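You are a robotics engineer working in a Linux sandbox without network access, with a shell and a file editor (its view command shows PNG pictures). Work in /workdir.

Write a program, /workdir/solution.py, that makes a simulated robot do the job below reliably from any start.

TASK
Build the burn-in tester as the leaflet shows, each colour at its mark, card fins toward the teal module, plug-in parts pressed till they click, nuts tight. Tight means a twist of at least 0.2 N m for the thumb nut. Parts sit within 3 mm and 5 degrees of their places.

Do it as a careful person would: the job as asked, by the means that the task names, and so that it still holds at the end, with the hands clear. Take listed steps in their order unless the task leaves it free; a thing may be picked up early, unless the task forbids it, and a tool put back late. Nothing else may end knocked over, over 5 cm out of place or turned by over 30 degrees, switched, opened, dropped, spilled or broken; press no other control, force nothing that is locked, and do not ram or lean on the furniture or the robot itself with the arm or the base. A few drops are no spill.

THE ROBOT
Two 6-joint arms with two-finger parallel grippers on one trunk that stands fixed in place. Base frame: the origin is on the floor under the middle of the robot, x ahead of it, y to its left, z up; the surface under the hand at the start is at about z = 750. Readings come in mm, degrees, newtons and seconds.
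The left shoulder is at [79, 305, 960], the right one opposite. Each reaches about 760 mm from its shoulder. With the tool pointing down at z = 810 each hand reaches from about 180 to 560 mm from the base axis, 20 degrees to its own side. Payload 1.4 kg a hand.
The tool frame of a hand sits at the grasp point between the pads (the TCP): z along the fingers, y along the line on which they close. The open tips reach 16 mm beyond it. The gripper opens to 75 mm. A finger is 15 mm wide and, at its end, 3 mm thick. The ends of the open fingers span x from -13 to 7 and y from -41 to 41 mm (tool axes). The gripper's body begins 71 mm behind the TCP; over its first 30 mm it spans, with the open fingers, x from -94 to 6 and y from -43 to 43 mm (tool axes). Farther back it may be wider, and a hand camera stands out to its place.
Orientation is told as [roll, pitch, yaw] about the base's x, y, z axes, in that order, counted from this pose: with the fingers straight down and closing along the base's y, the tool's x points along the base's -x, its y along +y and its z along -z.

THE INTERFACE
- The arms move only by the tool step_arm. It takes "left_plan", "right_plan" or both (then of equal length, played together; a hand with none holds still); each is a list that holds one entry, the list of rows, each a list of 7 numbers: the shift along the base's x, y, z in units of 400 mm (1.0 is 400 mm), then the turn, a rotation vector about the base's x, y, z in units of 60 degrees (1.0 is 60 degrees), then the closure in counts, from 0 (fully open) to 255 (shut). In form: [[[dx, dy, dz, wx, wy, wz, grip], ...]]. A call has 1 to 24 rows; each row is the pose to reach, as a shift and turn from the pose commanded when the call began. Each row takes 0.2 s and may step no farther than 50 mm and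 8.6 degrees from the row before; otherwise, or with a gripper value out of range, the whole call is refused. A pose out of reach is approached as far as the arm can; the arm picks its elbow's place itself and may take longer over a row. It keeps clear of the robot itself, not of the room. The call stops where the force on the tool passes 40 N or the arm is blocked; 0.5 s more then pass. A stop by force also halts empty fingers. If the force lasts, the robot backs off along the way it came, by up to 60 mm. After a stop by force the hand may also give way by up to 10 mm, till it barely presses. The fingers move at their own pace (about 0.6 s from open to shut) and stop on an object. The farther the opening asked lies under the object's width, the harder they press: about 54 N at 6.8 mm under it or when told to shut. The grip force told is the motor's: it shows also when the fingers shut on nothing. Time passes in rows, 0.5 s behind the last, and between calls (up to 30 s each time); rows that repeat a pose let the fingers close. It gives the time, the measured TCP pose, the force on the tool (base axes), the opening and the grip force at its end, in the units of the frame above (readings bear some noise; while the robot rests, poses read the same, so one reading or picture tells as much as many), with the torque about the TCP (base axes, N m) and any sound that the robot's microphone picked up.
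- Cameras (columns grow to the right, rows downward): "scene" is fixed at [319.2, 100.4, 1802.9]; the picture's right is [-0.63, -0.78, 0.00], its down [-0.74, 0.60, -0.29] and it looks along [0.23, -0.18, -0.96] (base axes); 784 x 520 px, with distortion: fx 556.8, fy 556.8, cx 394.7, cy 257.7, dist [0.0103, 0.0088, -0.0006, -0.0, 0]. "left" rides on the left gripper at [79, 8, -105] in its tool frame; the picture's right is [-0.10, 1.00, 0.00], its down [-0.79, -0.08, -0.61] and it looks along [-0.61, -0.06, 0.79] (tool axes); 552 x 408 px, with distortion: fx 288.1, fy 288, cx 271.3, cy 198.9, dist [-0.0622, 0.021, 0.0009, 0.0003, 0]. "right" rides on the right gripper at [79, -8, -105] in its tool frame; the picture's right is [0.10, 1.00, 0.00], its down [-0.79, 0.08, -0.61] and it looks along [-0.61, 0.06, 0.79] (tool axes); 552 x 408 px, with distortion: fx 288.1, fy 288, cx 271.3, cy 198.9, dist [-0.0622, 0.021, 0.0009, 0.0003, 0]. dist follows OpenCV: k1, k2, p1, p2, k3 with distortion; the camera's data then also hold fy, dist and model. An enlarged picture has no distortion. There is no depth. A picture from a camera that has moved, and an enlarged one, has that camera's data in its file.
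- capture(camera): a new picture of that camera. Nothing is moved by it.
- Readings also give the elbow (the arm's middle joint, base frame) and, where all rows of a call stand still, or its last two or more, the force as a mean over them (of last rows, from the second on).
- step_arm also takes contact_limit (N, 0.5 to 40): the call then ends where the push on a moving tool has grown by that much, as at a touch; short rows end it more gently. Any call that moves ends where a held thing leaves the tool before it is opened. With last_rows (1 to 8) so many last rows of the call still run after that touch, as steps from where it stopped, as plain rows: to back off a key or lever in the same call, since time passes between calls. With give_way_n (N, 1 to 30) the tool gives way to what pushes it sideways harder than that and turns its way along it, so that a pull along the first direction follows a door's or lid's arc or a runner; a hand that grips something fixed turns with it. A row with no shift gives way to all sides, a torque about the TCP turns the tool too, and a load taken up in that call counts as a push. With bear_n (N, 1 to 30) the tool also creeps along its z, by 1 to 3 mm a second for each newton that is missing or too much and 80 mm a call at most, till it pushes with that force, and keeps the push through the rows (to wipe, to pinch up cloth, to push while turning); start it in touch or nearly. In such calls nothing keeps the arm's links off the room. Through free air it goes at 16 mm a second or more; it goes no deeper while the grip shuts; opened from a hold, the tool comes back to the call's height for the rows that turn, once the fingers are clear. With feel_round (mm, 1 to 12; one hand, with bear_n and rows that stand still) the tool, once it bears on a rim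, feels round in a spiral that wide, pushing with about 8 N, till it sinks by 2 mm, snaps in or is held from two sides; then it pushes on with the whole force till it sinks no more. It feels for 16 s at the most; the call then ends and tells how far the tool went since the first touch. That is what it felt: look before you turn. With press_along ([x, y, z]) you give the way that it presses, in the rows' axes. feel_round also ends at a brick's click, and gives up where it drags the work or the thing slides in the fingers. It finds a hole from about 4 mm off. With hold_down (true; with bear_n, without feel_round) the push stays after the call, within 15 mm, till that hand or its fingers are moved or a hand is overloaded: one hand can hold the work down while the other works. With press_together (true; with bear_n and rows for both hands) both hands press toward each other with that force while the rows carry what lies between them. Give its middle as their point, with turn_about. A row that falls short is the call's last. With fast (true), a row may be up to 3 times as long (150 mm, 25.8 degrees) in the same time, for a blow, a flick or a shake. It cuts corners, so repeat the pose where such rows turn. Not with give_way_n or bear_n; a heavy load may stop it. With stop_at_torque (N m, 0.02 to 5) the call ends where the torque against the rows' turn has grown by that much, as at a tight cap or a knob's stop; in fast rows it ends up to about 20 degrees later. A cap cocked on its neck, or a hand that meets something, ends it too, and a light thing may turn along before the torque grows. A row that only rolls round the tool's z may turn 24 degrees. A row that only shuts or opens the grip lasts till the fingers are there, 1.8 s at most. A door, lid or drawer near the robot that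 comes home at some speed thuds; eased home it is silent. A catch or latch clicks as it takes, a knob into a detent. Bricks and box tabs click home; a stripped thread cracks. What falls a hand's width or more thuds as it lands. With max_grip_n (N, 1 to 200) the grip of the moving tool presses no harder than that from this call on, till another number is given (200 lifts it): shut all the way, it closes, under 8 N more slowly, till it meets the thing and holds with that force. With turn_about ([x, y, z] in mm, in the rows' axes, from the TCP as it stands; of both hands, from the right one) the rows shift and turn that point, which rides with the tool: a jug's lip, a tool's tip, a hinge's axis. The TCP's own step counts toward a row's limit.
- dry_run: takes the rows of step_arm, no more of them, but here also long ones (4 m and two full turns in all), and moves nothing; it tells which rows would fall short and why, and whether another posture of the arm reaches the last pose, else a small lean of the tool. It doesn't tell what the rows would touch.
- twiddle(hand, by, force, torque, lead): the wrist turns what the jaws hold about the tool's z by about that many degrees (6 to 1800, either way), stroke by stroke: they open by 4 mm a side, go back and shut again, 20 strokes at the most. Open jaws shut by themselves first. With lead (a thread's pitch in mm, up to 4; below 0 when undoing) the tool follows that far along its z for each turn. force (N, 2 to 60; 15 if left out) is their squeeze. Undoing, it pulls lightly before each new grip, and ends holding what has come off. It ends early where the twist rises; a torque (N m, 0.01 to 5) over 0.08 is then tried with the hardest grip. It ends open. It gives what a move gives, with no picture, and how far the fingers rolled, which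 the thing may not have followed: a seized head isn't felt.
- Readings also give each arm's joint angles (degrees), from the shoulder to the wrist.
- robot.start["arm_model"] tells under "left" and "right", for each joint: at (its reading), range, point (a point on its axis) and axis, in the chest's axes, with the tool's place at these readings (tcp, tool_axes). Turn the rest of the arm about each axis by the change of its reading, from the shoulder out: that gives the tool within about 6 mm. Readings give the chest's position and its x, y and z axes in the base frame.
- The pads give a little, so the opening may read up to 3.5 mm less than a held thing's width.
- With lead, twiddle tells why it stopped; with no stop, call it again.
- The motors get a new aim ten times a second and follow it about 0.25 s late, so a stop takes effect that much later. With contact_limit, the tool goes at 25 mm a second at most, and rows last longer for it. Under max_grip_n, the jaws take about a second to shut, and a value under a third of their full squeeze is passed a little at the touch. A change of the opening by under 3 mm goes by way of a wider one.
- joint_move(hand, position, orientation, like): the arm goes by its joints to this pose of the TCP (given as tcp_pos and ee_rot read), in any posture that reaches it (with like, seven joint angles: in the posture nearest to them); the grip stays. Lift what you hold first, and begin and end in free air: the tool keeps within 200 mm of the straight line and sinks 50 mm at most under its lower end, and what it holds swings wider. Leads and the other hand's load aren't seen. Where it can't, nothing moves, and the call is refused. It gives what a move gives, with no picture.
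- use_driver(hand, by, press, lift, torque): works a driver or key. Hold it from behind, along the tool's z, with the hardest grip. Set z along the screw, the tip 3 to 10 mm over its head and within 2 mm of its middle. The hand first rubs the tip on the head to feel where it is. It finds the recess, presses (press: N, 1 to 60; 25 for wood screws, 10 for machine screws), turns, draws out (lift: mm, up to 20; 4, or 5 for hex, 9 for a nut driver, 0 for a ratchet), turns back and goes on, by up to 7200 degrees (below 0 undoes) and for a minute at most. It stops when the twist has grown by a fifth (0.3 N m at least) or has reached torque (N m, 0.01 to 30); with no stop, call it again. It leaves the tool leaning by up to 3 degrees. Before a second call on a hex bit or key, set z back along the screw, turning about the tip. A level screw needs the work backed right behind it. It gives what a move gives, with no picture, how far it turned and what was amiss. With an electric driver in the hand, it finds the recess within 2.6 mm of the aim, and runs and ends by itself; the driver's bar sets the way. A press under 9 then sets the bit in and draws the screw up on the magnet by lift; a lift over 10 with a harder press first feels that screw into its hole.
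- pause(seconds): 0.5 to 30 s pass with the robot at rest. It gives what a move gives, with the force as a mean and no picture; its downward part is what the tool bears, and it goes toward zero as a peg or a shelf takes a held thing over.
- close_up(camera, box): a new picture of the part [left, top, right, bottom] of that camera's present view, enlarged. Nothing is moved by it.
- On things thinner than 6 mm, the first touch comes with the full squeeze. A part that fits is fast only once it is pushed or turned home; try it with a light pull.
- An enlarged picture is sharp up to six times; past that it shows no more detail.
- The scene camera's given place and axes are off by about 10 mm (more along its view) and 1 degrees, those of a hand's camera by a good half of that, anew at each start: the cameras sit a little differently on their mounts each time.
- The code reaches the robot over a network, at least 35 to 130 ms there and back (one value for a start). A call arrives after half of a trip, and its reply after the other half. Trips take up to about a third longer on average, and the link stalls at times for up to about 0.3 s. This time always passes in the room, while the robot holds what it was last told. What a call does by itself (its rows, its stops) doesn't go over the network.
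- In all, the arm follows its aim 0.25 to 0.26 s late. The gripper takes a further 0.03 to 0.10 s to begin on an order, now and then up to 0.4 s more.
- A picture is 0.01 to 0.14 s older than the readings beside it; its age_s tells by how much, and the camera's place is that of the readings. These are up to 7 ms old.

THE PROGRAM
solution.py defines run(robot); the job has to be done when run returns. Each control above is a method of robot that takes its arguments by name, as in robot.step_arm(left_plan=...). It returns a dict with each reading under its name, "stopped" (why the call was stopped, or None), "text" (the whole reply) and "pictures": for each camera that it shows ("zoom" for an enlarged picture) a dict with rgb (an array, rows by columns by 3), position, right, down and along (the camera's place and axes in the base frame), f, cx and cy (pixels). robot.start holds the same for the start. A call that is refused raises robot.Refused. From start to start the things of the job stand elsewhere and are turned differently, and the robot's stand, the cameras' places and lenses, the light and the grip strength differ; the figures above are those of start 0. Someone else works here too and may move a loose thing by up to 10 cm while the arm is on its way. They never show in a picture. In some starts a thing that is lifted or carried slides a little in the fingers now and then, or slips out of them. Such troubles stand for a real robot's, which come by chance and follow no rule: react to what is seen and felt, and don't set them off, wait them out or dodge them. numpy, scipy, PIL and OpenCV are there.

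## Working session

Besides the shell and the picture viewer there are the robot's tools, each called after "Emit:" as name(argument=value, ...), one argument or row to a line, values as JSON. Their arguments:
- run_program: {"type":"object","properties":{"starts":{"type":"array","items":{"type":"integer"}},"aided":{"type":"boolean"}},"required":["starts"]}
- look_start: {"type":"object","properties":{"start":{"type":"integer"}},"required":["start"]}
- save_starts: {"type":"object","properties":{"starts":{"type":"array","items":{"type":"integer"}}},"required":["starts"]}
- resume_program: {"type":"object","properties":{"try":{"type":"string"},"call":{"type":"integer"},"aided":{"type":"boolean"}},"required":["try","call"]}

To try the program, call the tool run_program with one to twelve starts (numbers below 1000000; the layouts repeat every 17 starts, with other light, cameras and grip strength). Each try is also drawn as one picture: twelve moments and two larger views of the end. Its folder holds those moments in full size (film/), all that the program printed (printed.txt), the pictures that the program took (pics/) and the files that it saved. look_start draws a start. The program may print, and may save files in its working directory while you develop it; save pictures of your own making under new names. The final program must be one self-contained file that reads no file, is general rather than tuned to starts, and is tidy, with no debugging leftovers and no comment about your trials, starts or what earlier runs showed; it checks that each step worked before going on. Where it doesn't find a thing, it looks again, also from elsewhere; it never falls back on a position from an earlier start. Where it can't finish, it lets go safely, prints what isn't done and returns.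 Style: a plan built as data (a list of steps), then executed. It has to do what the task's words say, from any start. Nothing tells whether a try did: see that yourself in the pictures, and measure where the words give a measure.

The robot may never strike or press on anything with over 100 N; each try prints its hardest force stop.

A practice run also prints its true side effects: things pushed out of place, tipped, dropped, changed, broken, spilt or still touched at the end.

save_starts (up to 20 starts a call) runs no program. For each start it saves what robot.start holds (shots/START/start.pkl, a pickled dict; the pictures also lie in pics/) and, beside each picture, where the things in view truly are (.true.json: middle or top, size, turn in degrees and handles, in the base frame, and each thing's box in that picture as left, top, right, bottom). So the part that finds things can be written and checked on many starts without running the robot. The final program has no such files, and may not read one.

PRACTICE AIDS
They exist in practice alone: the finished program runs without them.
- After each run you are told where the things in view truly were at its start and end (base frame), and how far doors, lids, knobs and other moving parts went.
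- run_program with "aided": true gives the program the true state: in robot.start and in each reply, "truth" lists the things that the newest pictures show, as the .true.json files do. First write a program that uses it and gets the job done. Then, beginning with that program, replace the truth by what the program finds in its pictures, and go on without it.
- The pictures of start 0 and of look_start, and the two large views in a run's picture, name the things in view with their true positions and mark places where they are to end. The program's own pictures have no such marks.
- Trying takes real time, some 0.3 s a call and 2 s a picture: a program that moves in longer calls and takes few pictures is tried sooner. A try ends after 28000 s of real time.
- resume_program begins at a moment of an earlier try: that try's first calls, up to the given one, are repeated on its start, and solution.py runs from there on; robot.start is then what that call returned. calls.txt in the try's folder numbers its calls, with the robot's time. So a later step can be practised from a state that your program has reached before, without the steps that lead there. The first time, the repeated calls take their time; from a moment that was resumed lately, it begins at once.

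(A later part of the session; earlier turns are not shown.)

View /workdir/pics/m.png

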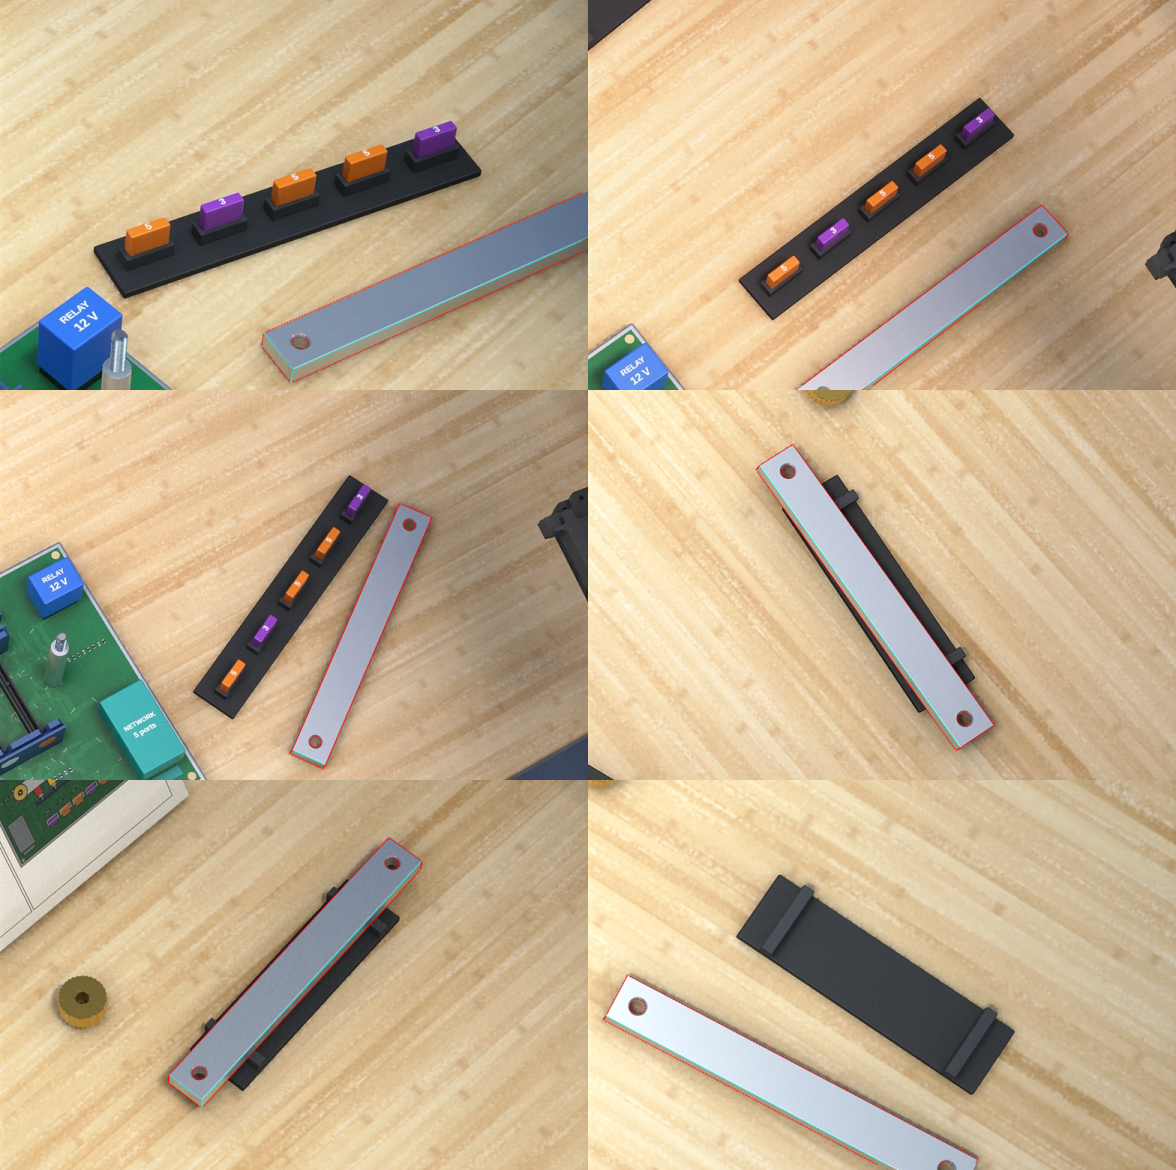

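```bash
cd /workdir; ls; wc -l src/*.py; cat src/a_geom.py src/b_track.py
```

```text
dev
old
pics
runs
shots
solution.py
src
src_bak1
src_bak2
src_bak3
src_bak4
src_bak5
src_bak6
start0
   108 src/a_geom.py
   371 src/b_track.py
    79 src/c_models.py
    79 src/d_kin.py
    96 src/e_hand.py
   296 src/f_arm.py
   108 src/g_parts.py
    97 src/h_cell.py
   183 src/i_plan.py
   419 src/j_survey.py
   257 src/k_skills.py
   217 src/l_fit.py
    70 src/m_run.py
  2380 total
"""Builds the burn-in tester with two arms, a scene camera and two hand cameras.

Lengths are in mm, angles in degrees, poses are 4 x 4 matrices.
"""
import heapq
from collections import namedtuple
from functools import lru_cache
from itertools import chain, permutations
from operator import itemgetter

import cv2
import numpy as np
from scipy.optimize import linprog
from scipy.spatial.transform import Rotation

cv2.setNumThreads(1)

# ---------------------------------------------------------------- poses

TABLE = 750.0
X, Y, Z = np.eye(3)
DOWN = np.diag([-1.0, 1.0, -1.0])
CUBE = np.mgrid[-1:2:2, -1:2:2, -1:2:2].reshape(3, -1).T


def rot(vector):
    return cv2.Rodrigues(np.radians(np.asarray(vector, float)))[0]


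def rotvec(matrix):
    return np.degrees(Rotation.from_matrix(matrix[:3, :3]).as_rotvec())


def pose(place=(0, 0, 0), turn=None):
    out = np.eye(4)
    out[:3, 3] = place
    if turn is not None:
        out[:3, :3] = turn
    return out


def flat(x, y, yaw=0.0, z=TABLE):
    return pose((x, y, z), rot(Z * yaw))


def turned(p, yaw):
    return p @ pose(turn=rot(Z * yaw))


def inv(p):
    return pose(-p[:3, :3].T @ p[:3, 3], p[:3, :3].T)


def apply(p, points):
    return np.asarray(points, float) @ p[:3, :3].T + p[:3, 3]


def shifted(p, shift):
    return pose(p[:3, 3] + shift, p[:3, :3])


def nudged(p, twist):
    """The pose after a shift and a turn about its own origin, both in the outer axes."""
    return pose(p[:3, 3] + twist[:3], rot(twist[3:]) @ p[:3, :3])


def between(a, b):
    """The twist that nudges a into b."""
    return np.r_[b[:3, 3] - a[:3, 3], rotvec(b[:3, :3] @ a[:3, :3].T)]


def steps(a, b, count):
    """So many evenly spaced poses that lead from a to b."""
    twist = between(a, b)
    return [nudged(a, twist * (k + 1) / count) for k in range(count)]


def yaw_of(p):
    return np.degrees(np.arctan2(p[1, 0] - p[0, 1], p[0, 0] + p[1, 1]))


def wrap(angle, period=360.0):
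    return (angle + period / 2) % period - period / 2


def norm(v):
    return float(np.linalg.norm(v))


def lever(axes, point):
    """The twist about a point that unit shifts along and turns about the axes of a pose make."""
    out = np.kron(np.eye(2), axes[:3, :3])
    out[:3, 3:] = np.radians(np.cross(axes[:3, :3].T, point - axes[:3, 3])).T
    return out


def scatter(spread, place=None, axes=None):
    """The covariance of a pose that is uncertain by spread along and about its own or the given axes."""
    root = np.diag(np.maximum(spread, 0.01))
    if place is not None:
        root = lever(place if axes is None else axes, place[:3, 3]) @ root
    return root @ root.T


def aim(yaw, tilt):
    """Tool axes with a level closing line and the fingers tilted away from the hand camera."""
    return rot(Z * yaw) @ rot(-Y * tilt) @ DOWN


# ---------------------------------------------------------------- shapes and edge fitting

COLOURS = {
    'wood': (222, 190, 145), 'pcb': (35, 120, 70), 'black': (42, 42, 46), 'navy': (45, 72, 120),
    'steel': (170, 175, 182), 'post': (105, 130, 115), 'gold': (225, 215, 150), 'brass': (195, 168, 65),
    'teal': (45, 155, 145), 'grey': (125, 125, 135), 'blue': (45, 75, 190), 'purple': (135, 60, 175),
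    'red': (210, 55, 65), 'yellow': (225, 195, 45), 'green': (55, 175, 85), 'white': (225, 228, 228),
    'orange': (228, 125, 50), 'finger': (50, 50, 52), 'card': (45, 45, 40), 'hole': (30, 28, 25)}
FLAWS = np.array([0.2, 0.2])  # by how much a thing's outline may be swollen, and its size be off, against its model
PAINTS = list(COLOURS)
PALETTE = np.array(list(COLOURS.values()), np.float32)


def box(paint, x, y, z):
    return paint, -1, (x[0], y[0], z[0]), (x[1], y[1], z[1])


def block(paint, x, y, length, width, z):
    return box(paint, (x - length / 2, x + length / 2), (y - width / 2, y + width / 2), z)


def rod(paint, axis, middle, radius, span):
    lo, hi = np.array(middle, float) - radius, np.array(middle, float) + radius
    lo[axis], hi[axis] = span
    return paint, axis, lo, hi


def frame(paint, x, y, length, width, wall, z):
    """Four walls round a pocket; length and width are the outer ones."""
    return ([block(paint, x + s * (length - wall) / 2, y, wall, width, z) for s in (-1, 1)]
            + [block(paint, x, y + s * (width - wall) / 2, length - 2 * wall, wall, z) for s in (-1, 1)])


class Shape:
    """A rigid thing made of boxes and rods along its axes, with points spread over their edges."""

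    def __init__(self, solids, spacing=2.0):
        self.solids = solids
        self.paint = np.array([PAINTS.index(s[0]) for s in solids])
        self.axis = np.array([s[1] for s in solids])
        self.lo = np.array([s[2] for s in solids], np.float32)
        self.hi = np.array([s[3] for s in solids], np.float32)
        self.low, self.high = self.lo.min(0), self.hi.max(0)
        self.middle = (self.low + self.high) / 2.0
        self.radius = np.median(self.hi - self.lo, axis=1) / 2 * (self.axis >= 0)
        self.corners = np.array([[(self.low, self.high)[i >> k & 1][k] for k in range(3)] for i in range(8)])
        self.spacing = spacing
        edges = [e for i in range(len(solids)) for e in self._edges(i)]
        self.points, self.ways, self.owner = self._stack(edges)

    @staticmethod
    def _stack(edges):
        return (np.concatenate([p for p, _, _ in edges]),
                np.concatenate([np.broadcast_to(w, p.shape) for p, w, _ in edges]),
                np.concatenate([np.full(len(p), i) for p, _, i in edges]))

    def _line(self, i, k, point):
        length = self.hi[i, k] - self.lo[i, k]
        count = int(length / self.spacing + 0.3)
        points = np.tile(np.asarray(point, float), (count, 1))
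        points[:, k] = self.lo[i, k] + length * (np.arange(count) + 1) / (count + 1)
        return points, np.eye(3)[k], i

    def _edges(self, i):
        lo, hi, k = self.lo[i], self.hi[i], self.axis[i]
        thin = hi - lo < 0.3
        if k < 0:
            for k in range(3):
                a, b = (k + 1) % 3, (k + 2) % 3
                for u in (hi[a], lo[a])[:2 - thin[a]]:
                    for v in (hi[b], lo[b])[:2 - thin[b]]:
                        yield self._line(i, k, u * np.eye(3)[a] + v * np.eye(3)[b])
            return
        a, b = np.eye(3)[(k + 1) % 3], np.eye(3)[(k + 2) % 3]
        radius = (hi - lo) @ a / 2
        count = max(8, int(2 * np.pi * radius / self.spacing))
        angle = np.arange(count)[:, None] * 2 * np.pi / count
        for end in (hi[k], lo[k])[:2 - thin[k]]:
            points = (lo + hi) / 2 + radius * (np.cos(angle) * a + np.sin(angle) * b)
            points[:, k] = end
            yield points, np.cos(angle) * b - np.sin(angle) * a, i

    def outline(self, eye):
        """The fixed edge points together with the rods' silhouettes as seen from eye."""
        edges = []
        for i in np.nonzero(self.axis >= 0)[0]:
            k = self.axis[i]
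            middle = (self.lo[i] + self.hi[i]) / 2
            side = np.cross(np.eye(3)[k], eye - middle)
            side *= (self.hi[i] - self.lo[i])[(k + 1) % 3] / 2 / max(norm(side), 1e-6)
            edges += [self._line(i, k, middle + side), self._line(i, k, middle - side)]
        if not edges:
            return self.points, self.ways, self.owner
< truncated lines 280-298 >
...p.maximum(a, b).min(0)
        enter = enters.max(0)
        for i in np.nonzero(self.axis >= 0)[0]:
            across = [(self.axis[i] + 1) % 3, (self.axis[i] + 2) % 3]
            radius = (self.hi[i] - self.lo[i])[across[0]] / 2
            off, way = (eye - (self.lo[i] + self.hi[i]) / 2)[across], rays[:, across]
            square = (way * way).sum(1) + 1e-9
            mid = -(way @ off) / square
            room = (radius ** 2 - ((off + way * mid[:, None]) ** 2).sum(1)) / square
            half = np.sqrt(np.maximum(room, 0))
            enter[:, i] = np.where(room > 0, np.maximum(enter[:, i], mid - half), np.inf)
            leave[:, i] = np.minimum(leave[:, i], mid + half)
        enter[(enter > leave) | (enter < 0)] = np.inf
        first, rows = enter.argmin(1), np.arange(len(near))
        planes = enters[:, rows, first]
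        depth[near], solid[near] = enter[rows, first], first
        face[near] = np.where(depth[near] > planes.max(0) + 1e-3, 3, planes.argmax(0))
        return depth, solid, face


def joined(bodies):
    """One shape made of placed shapes that stand square to each other."""
    return Shape([(paint, axis, *np.sort(apply(place, (lo, hi)), axis=0)) for shape, place in bodies
                  for paint, axis, lo, hi in shape.solids], bodies[0][0].spacing)


class View:
    """A picture without distortion and the pose of its camera (x right, y down, z along)."""

    def __init__(self, picture):
        image = np.asarray(picture['rgb'])
        self.f, self.centre = float(picture['f']), np.array([picture['cx'], picture['cy']], float)
        if picture.get('dist') is not None:
            cx, cy = self.centre
            seen = np.array([[self.f, 0, cx], [0, picture.get('fy', self.f), cy], [0, 0, 1]])
            ideal = np.array([[self.f, 0, cx], [0, self.f, cy], [0, 0, 1]])
            maps = cv2.initUndistortRectifyMap(seen, np.asarray(picture['dist'], float), None, ideal,
                                               image.shape[1::-1], cv2.CV_32FC1)
            image = cv2.remap(image, *maps, cv2.INTER_CUBIC, borderMode=cv2.BORDER_REPLICATE)
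        self.rgb = image
        self.size = np.array(image.shape[1::-1])
        self.smooth = cv2.GaussianBlur(image.astype(np.float32), (0, 0), 0.7)
        u, _, v = np.linalg.svd(np.array([picture['right'], picture['down'], picture['along']], float).T)
        self.pose = pose(picture['position'], u @ v)
        self.blind = np.zeros(image.shape[:2], np.uint8)

    def project(self, points):
        local = apply(inv(self.pose), points)
        return local[..., :2] / np.maximum(local[..., 2:], 1.0) * self.f + self.centre

    def rays(self, pixels):
        rays = np.c_[(np.reshape(pixels, (-1, 2)) - self.centre) / self.f, np.ones(np.size(pixels) // 2)]
        return rays / np.linalg.norm(rays, axis=1)[:, None] @ self.pose[:3, :3].T

    def on_plane(self, pixels, z):
        rays = self.rays(pixels)
        return self.pose[:3, 3] + rays * ((z - self.pose[2, 3]) / rays[:, 2])[:, None]

    def blank(self, pieces):
        """Marks what the convex pieces hide."""
        for piece in pieces:
            cv2.fillConvexPoly(self.blind, cv2.convexHull(np.rint(self.project(piece)).astype(np.int32)), 1)
        self.blind = cv2.dilate(self.blind, np.ones((2 * int(2 + self.f / 300) + 1,) * 2, np.uint8))

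    def sees(self, pixels, margin=3):
        inside = np.all((pixels > margin) & (pixels < self.size - 1 - margin), axis=-1)
        u, v = np.moveaxis(np.clip(pixels, 0, self.size - 1).astype(int), -1, 0)
        return inside & (self.blind[v, u] == 0)

    def sample(self, pixels):
        pixels = pixels.astype(np.float32)
        return cv2.remap(self.smooth, pixels[..., 0], pixels[..., 1], cv2.INTER_LINEAR,
                         borderMode=cv2.BORDER_REPLICATE)

    def colours(self, points, bodies):
        """The colour seen at each point; not a number where the point is hidden."""
        pixels = self.project(points)
        shown = self.trace(pixels, bodies)[0] > np.linalg.norm(points - self.pose[:3, 3], axis=1) - 2
        return np.where((shown & self.sees(pixels))[:, None], self.sample(pixels[None])[0], np.nan)

    def trace(self, pixels, bodies):
        """Distance, body (-1: the table), solid and shade (paint * 4 + face) behind each pixel."""
        rays = self.rays(pixels)
        depth = np.full(len(rays), 1e5)
        body, solid, shade = np.full(len(rays), -1), np.zeros(len(rays), int), np.full(len(rays), 2)
        for k, (shape, place) in enumerate(bodies):
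            back = inv(place)
            d, s, f = shape.cast(apply(back, self.pose[:3, 3]), rays @ back[:3, :3].T)
            hit = d < depth
            depth[hit], body[hit], solid[hit], shade[hit] = d[hit], k, s[hit], (shape.paint[s] * 4 + f)[hit]
        return depth, body, solid, shade


class Edges:
    """The edges of a placed shape that one view shows, with the colour step expected across each."""

    def __init__(self, view, shape, place, others=(), limit=900):
        self.view = view
        points, ways, owner = shape.outline(apply(inv(place), view.pose[:3, 3]))
        keep = np.nonzero(view.sees(view.project(apply(place, points)), 6))[0]
        if len(keep) > 3 * limit:
            keep = np.sort(np.random.default_rng(0).choice(keep, 3 * limit, replace=False))
        self.index, self.points, self.ways, owner = keep, points[keep], ways[keep], owner[keep]
        self.count = 0
        if not len(keep):
            return
        pixels, normals = self.locate(place)
        distance = np.linalg.norm(apply(place, self.points) - view.pose[:3, 3], axis=1)
        sides = np.concatenate([pixels - 1.2 * normals, pixels + 1.2 * normals])
        depth, body, solid, shade = (a.reshape(2, -1) for a in view.trace(sides, [(shape, place), *others]))
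        slack = 0.6 + 5 * distance / view.f + np.sqrt(3 * shape.radius[owner] * distance / view.f)
        mine = (body == 0) & (solid == owner) & (np.abs(depth - distance) < slack)
        painted = shade[0] // 4 != shade[1] // 4
        good = mine.any(0) & (depth > distance - slack).all(0) & (shade[0] != shade[1])
        eaves = (body < 0) & (np.abs(self.points[:, 2] - 4.75) < 1) & (place[2, 3] < TABLE + 6) & (np.abs(self.ways[:, 2]) < 0.5)
        shade[eaves], lit = 3, ~eaves.any(0)  # under an overhang the table lies in shadow
        self.index, self.points, self.ways = keep[good], self.points[good], self.ways[good]
        self.shade, self.painted, self.count = shade[:, good], (painted & lit)[good], int(good.sum())
        self.step = (PALETTE[self.shade[1] // 4] - PALETTE[self.shade[0] // 4]) * lit[good, None]
        self.outward, self.scale = ((body[0] == 0) * 1.0 - (body[1] == 0))[good], (view.f / distance)[good]

    def locate(self, place):
        pixels = self.view.project(apply(place, self.points))
        along = self.view.project(apply(place, self.points + 0.1 * self.ways)) - pixels
        along /= np.linalg.norm(along, axis=1)[:, None] + 1e-9
        return pixels, along[:, ::-1] * (1, -1)

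    def learn_colours(self, place):
        """Replaces the nominal colour steps by those that the picture shows beside the edges."""
        pixels, normals = self.locate(place)
        seen = self.view.sample(np.array([pixels - 2 * normals, pixels + 2 * normals]))
        pair = self.shade.min(0) * 1000 + self.shade.max(0)
        sign = np.where(self.shade[0] < self.shade[1], 1, -1)[:, None]
        for key in np.unique(pair):
            rows = pair == key
            if rows.sum() >= 4:
                step = np.median(((seen[1] - seen[0]) * sign)[rows], axis=0) * sign[rows]
                self.step[rows] = 0.25 * self.step[rows] + 0.75 * step

    def response(self, place, reach):
        """How well the expected step shows at each whole-pixel offset along each edge's normal."""
        pixels, normals = self.locate(place)
        offsets = np.arange(-reach - 2, reach + 3)
        line = pixels[:, None] + offsets[:, None] * normals[:, None]
        aside = normals[:, None, ::-1] * (1.3, -1.3)
        profile = sum(self.view.sample(line + k * aside) for k in (-1, 0, 1)) / 3
        change = profile[:, 2:] - profile[:, :-2]
        way = self.step / (np.linalg.norm(self.step, axis=1)[:, None] + 1e-3)
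        forward = np.einsum('nsc,nc->ns', change, way)
        astray = np.linalg.norm(change - forward[..., None] * way[:, None], axis=2)
        vague = np.linalg.norm(self.step, axis=1)[:, None] < 8
        return pixels, normals, np.where(vague, np.linalg.norm(change, axis=2), forward - 0.3 * astray)

    def measure(self, place, reach):
        """Offset in pixels from each edge to its match, and the match's weight."""
        pixels, normals, score = self.response(place, reach)
        inner = score[:, 1:-1]
        peaks = (inner >= score[:, :-2]) & (inner >= score[:, 2:])
        offsets = np.arange(-reach, reach + 1)
        best = (np.sqrt(np.maximum(inner, 0)) * peaks * np.exp(-0.6 * (offsets / reach) ** 2)).argmax(1)
        rows = np.arange(self.count)
        a, b, c = score[rows, best], score[rows, best + 1], score[rows, best + 2]
        offset = offsets[best] + np.clip(0.5 * (a - c) / np.minimum(a - 2 * b + c, -1e-3), -0.6, 0.6)
        weight = np.clip((b - 4) / 25, 0, 1) * peaks[rows, best] * np.where(self.painted, 1, 0.4)
        return pixels, normals, offset, weight

    def slopes(self, place, normals):
        """Pixels along the normals for each mm and degree of a nudge of the shape."""
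        view = self.view
        world = apply(place, self.points)
        local = apply(inv(view.pose), world)
        push = np.c_[normals, -(normals * local[:, :2]).sum(1) / local[:, 2]] * (view.f / local[:, 2:])
        push = push @ view.pose[:3, :3].T
        return np.c_[push, np.radians(np.cross(world - place[:3, 3], push))]

    def flaws(self, pixels, normals):
        """Pixels along the normals for each mm by which the thing is swollen and by which it is larger."""
        spokes = pixels - pixels.mean(0)
        growth = (spokes * normals).sum(1) / (np.sqrt((spokes ** 2).sum(1).mean()) + 1)
        return np.c_[self.outward, growth] * self.scale[:, None]

    def best_shift(self, place, reach):
        """The shift in the picture, up to reach pixels, under which the edges match best."""
        _, normals, score = self.response(place, int(1.42 * reach) + 1)
        score = np.clip(score, 0, 45)[self.painted][::1 + self.count // 400]
        normals = normals[self.painted][::1 + self.count // 400]
        grid = np.mgrid[-reach:reach + 1, -reach:reach + 1].reshape(2, -1).T
        column = np.rint(normals @ grid.T).astype(int) + score.shape[1] // 2
        total = np.take_along_axis(score, column, 1).sum(0) * (1 - 0.12 * (grid ** 2).sum(1) / reach ** 2)
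        return grid[total.argmax()]


class Fit:
    """A fitted pose, the share of the edges that matched, their number and the pose's information.

    Its support is that share among the edges that fix the pose's least proven direction.
    """

    def __init__(self, place, share=0.0, count=0, information=None, support=0.0):
        self.pose, self.share, self.count, self.information, self.support = place, share, count, information, support
        self.merit = share * min(1, count / 40) * min(1, 0.6 + support)


def fit_shape(views, shape, guess, covariance, others=(), search=0, reaches=(6, 4, 3, 2), start=None):
    """Fits a shape to its edges in the views, held to the guess by its covariance."""
    prior = np.linalg.inv(covariance)
    place = guess if start is None else start
    flawed = np.diag(np.r_[np.zeros(6), FLAWS ** -2])
    flawed[:6, :6] = prior
    if search:
        edges = shape.edges(views[0], place, others)
        if edges.count < 8 or edges.painted.sum() < 6:
            return Fit(guess)
        shift = edges.best_shift(place, int(search))
        normals = edges.locate(place)[1]
        slopes = edges.slopes(place, normals) * np.sqrt(20 / edges.count)
        wanted = normals @ shift * np.sqrt(20 / edges.count)
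        place = nudged(place, np.linalg.solve(slopes.T @ slopes + prior, slopes.T @ wanted))
    for turn, reach in enumerate(reaches):
        if turn in (0, len(reaches) - 2):
            found = [e for e in (shape.edges(v, place, others) for v in views) if e.count]
            if sum(e.count for e in found) < 8:
                return Fit(guess)
            for edges in found if turn else ():
                edges.learn_colours(place)
        matches = [e.measure(place, reach) for e in found]
        slopes = np.concatenate([np.c_[e.slopes(place, m[1]), e.flaws(*m[:2])] for e, m in zip(found, matches)])
        offset, weight = (np.concatenate([m[k] for m in matches]) for k in (2, 3))
        gone, twist = np.r_[between(guess, place), 0, 0], np.zeros(8)
        for scale in np.geomspace(reach, max(0.6, reach / 5), 5):
            trust = weight / (1 + ((offset - slopes @ twist) / scale) ** 2) ** 1.5
            information = slopes.T @ (slopes * trust[:, None]) / (1 + trust.sum() / 150)
            pull = slopes.T @ (offset * trust) / (1 + trust.sum() / 150)
            twist = np.linalg.solve(information + flawed, pull - flawed @ gone)
        place = nudged(place, twist[:6])
    information = information[:6, :6] - information[:6, 6:] @ np.linalg.solve((information + flawed)[6:, 6:], information[6:, :6])
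    painted = np.concatenate([e.painted & (np.linalg.norm(e.step, axis=1) > 20) for e in found])
    met = (np.abs(offset - slopes @ twist) < 1.3) & (weight > np.where(painted, 0.15, 0.06))
    matched = met & painted
    proven, expected = (slopes[rows, :6].T @ slopes[rows, :6] + 3 * prior for rows in (matched, painted))
    support = np.linalg.eigvals(np.linalg.solve(expected, proven)).real.min()
    return Fit(place, matched.sum() / max(painted.sum(), 1), int(met.sum()), information, support)


def search_shape(views, shape, guess, covariance, others=(), good=0.7, tries=12):
    """Fits a shape from starts scattered round the guess until one matches well."""
    rng, spread = np.random.default_rng(len(shape.points)), np.sqrt(np.diag(covariance))
    scale = views[0].f / norm(apply(guess, shape.middle) - views[0].pose[:3, 3])
    blur = scale * (spread[:3].max() + np.radians(spread[3:].max()) * norm(shape.high - shape.low) / 4)
    reaches = [r for r in (12, 9, 6, 4, 3, 2) if r < max(5, 2.5 * blur)]
    best = Fit(guess)
    for turn in range(tries):
        start = nudged(guess, rng.multivariate_normal(np.zeros(6), covariance) * (turn > 2))
        search = min(70, (2.5 if turn != 2 else 6) * blur + 2) if turn else 0
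        fit = fit_shape(views, shape, guess, 4 * covariance, others, search, reaches, start)
        best = max(best, fit, key=lambda f: f.merit)
        if best.share > good and best.support > 0.3 and (turn or blur < 3):
            break
    return fit_shape(views, shape, guess, 4 * covariance, others, 0, (3, 2, 2), best.pose) if best.count else best
```

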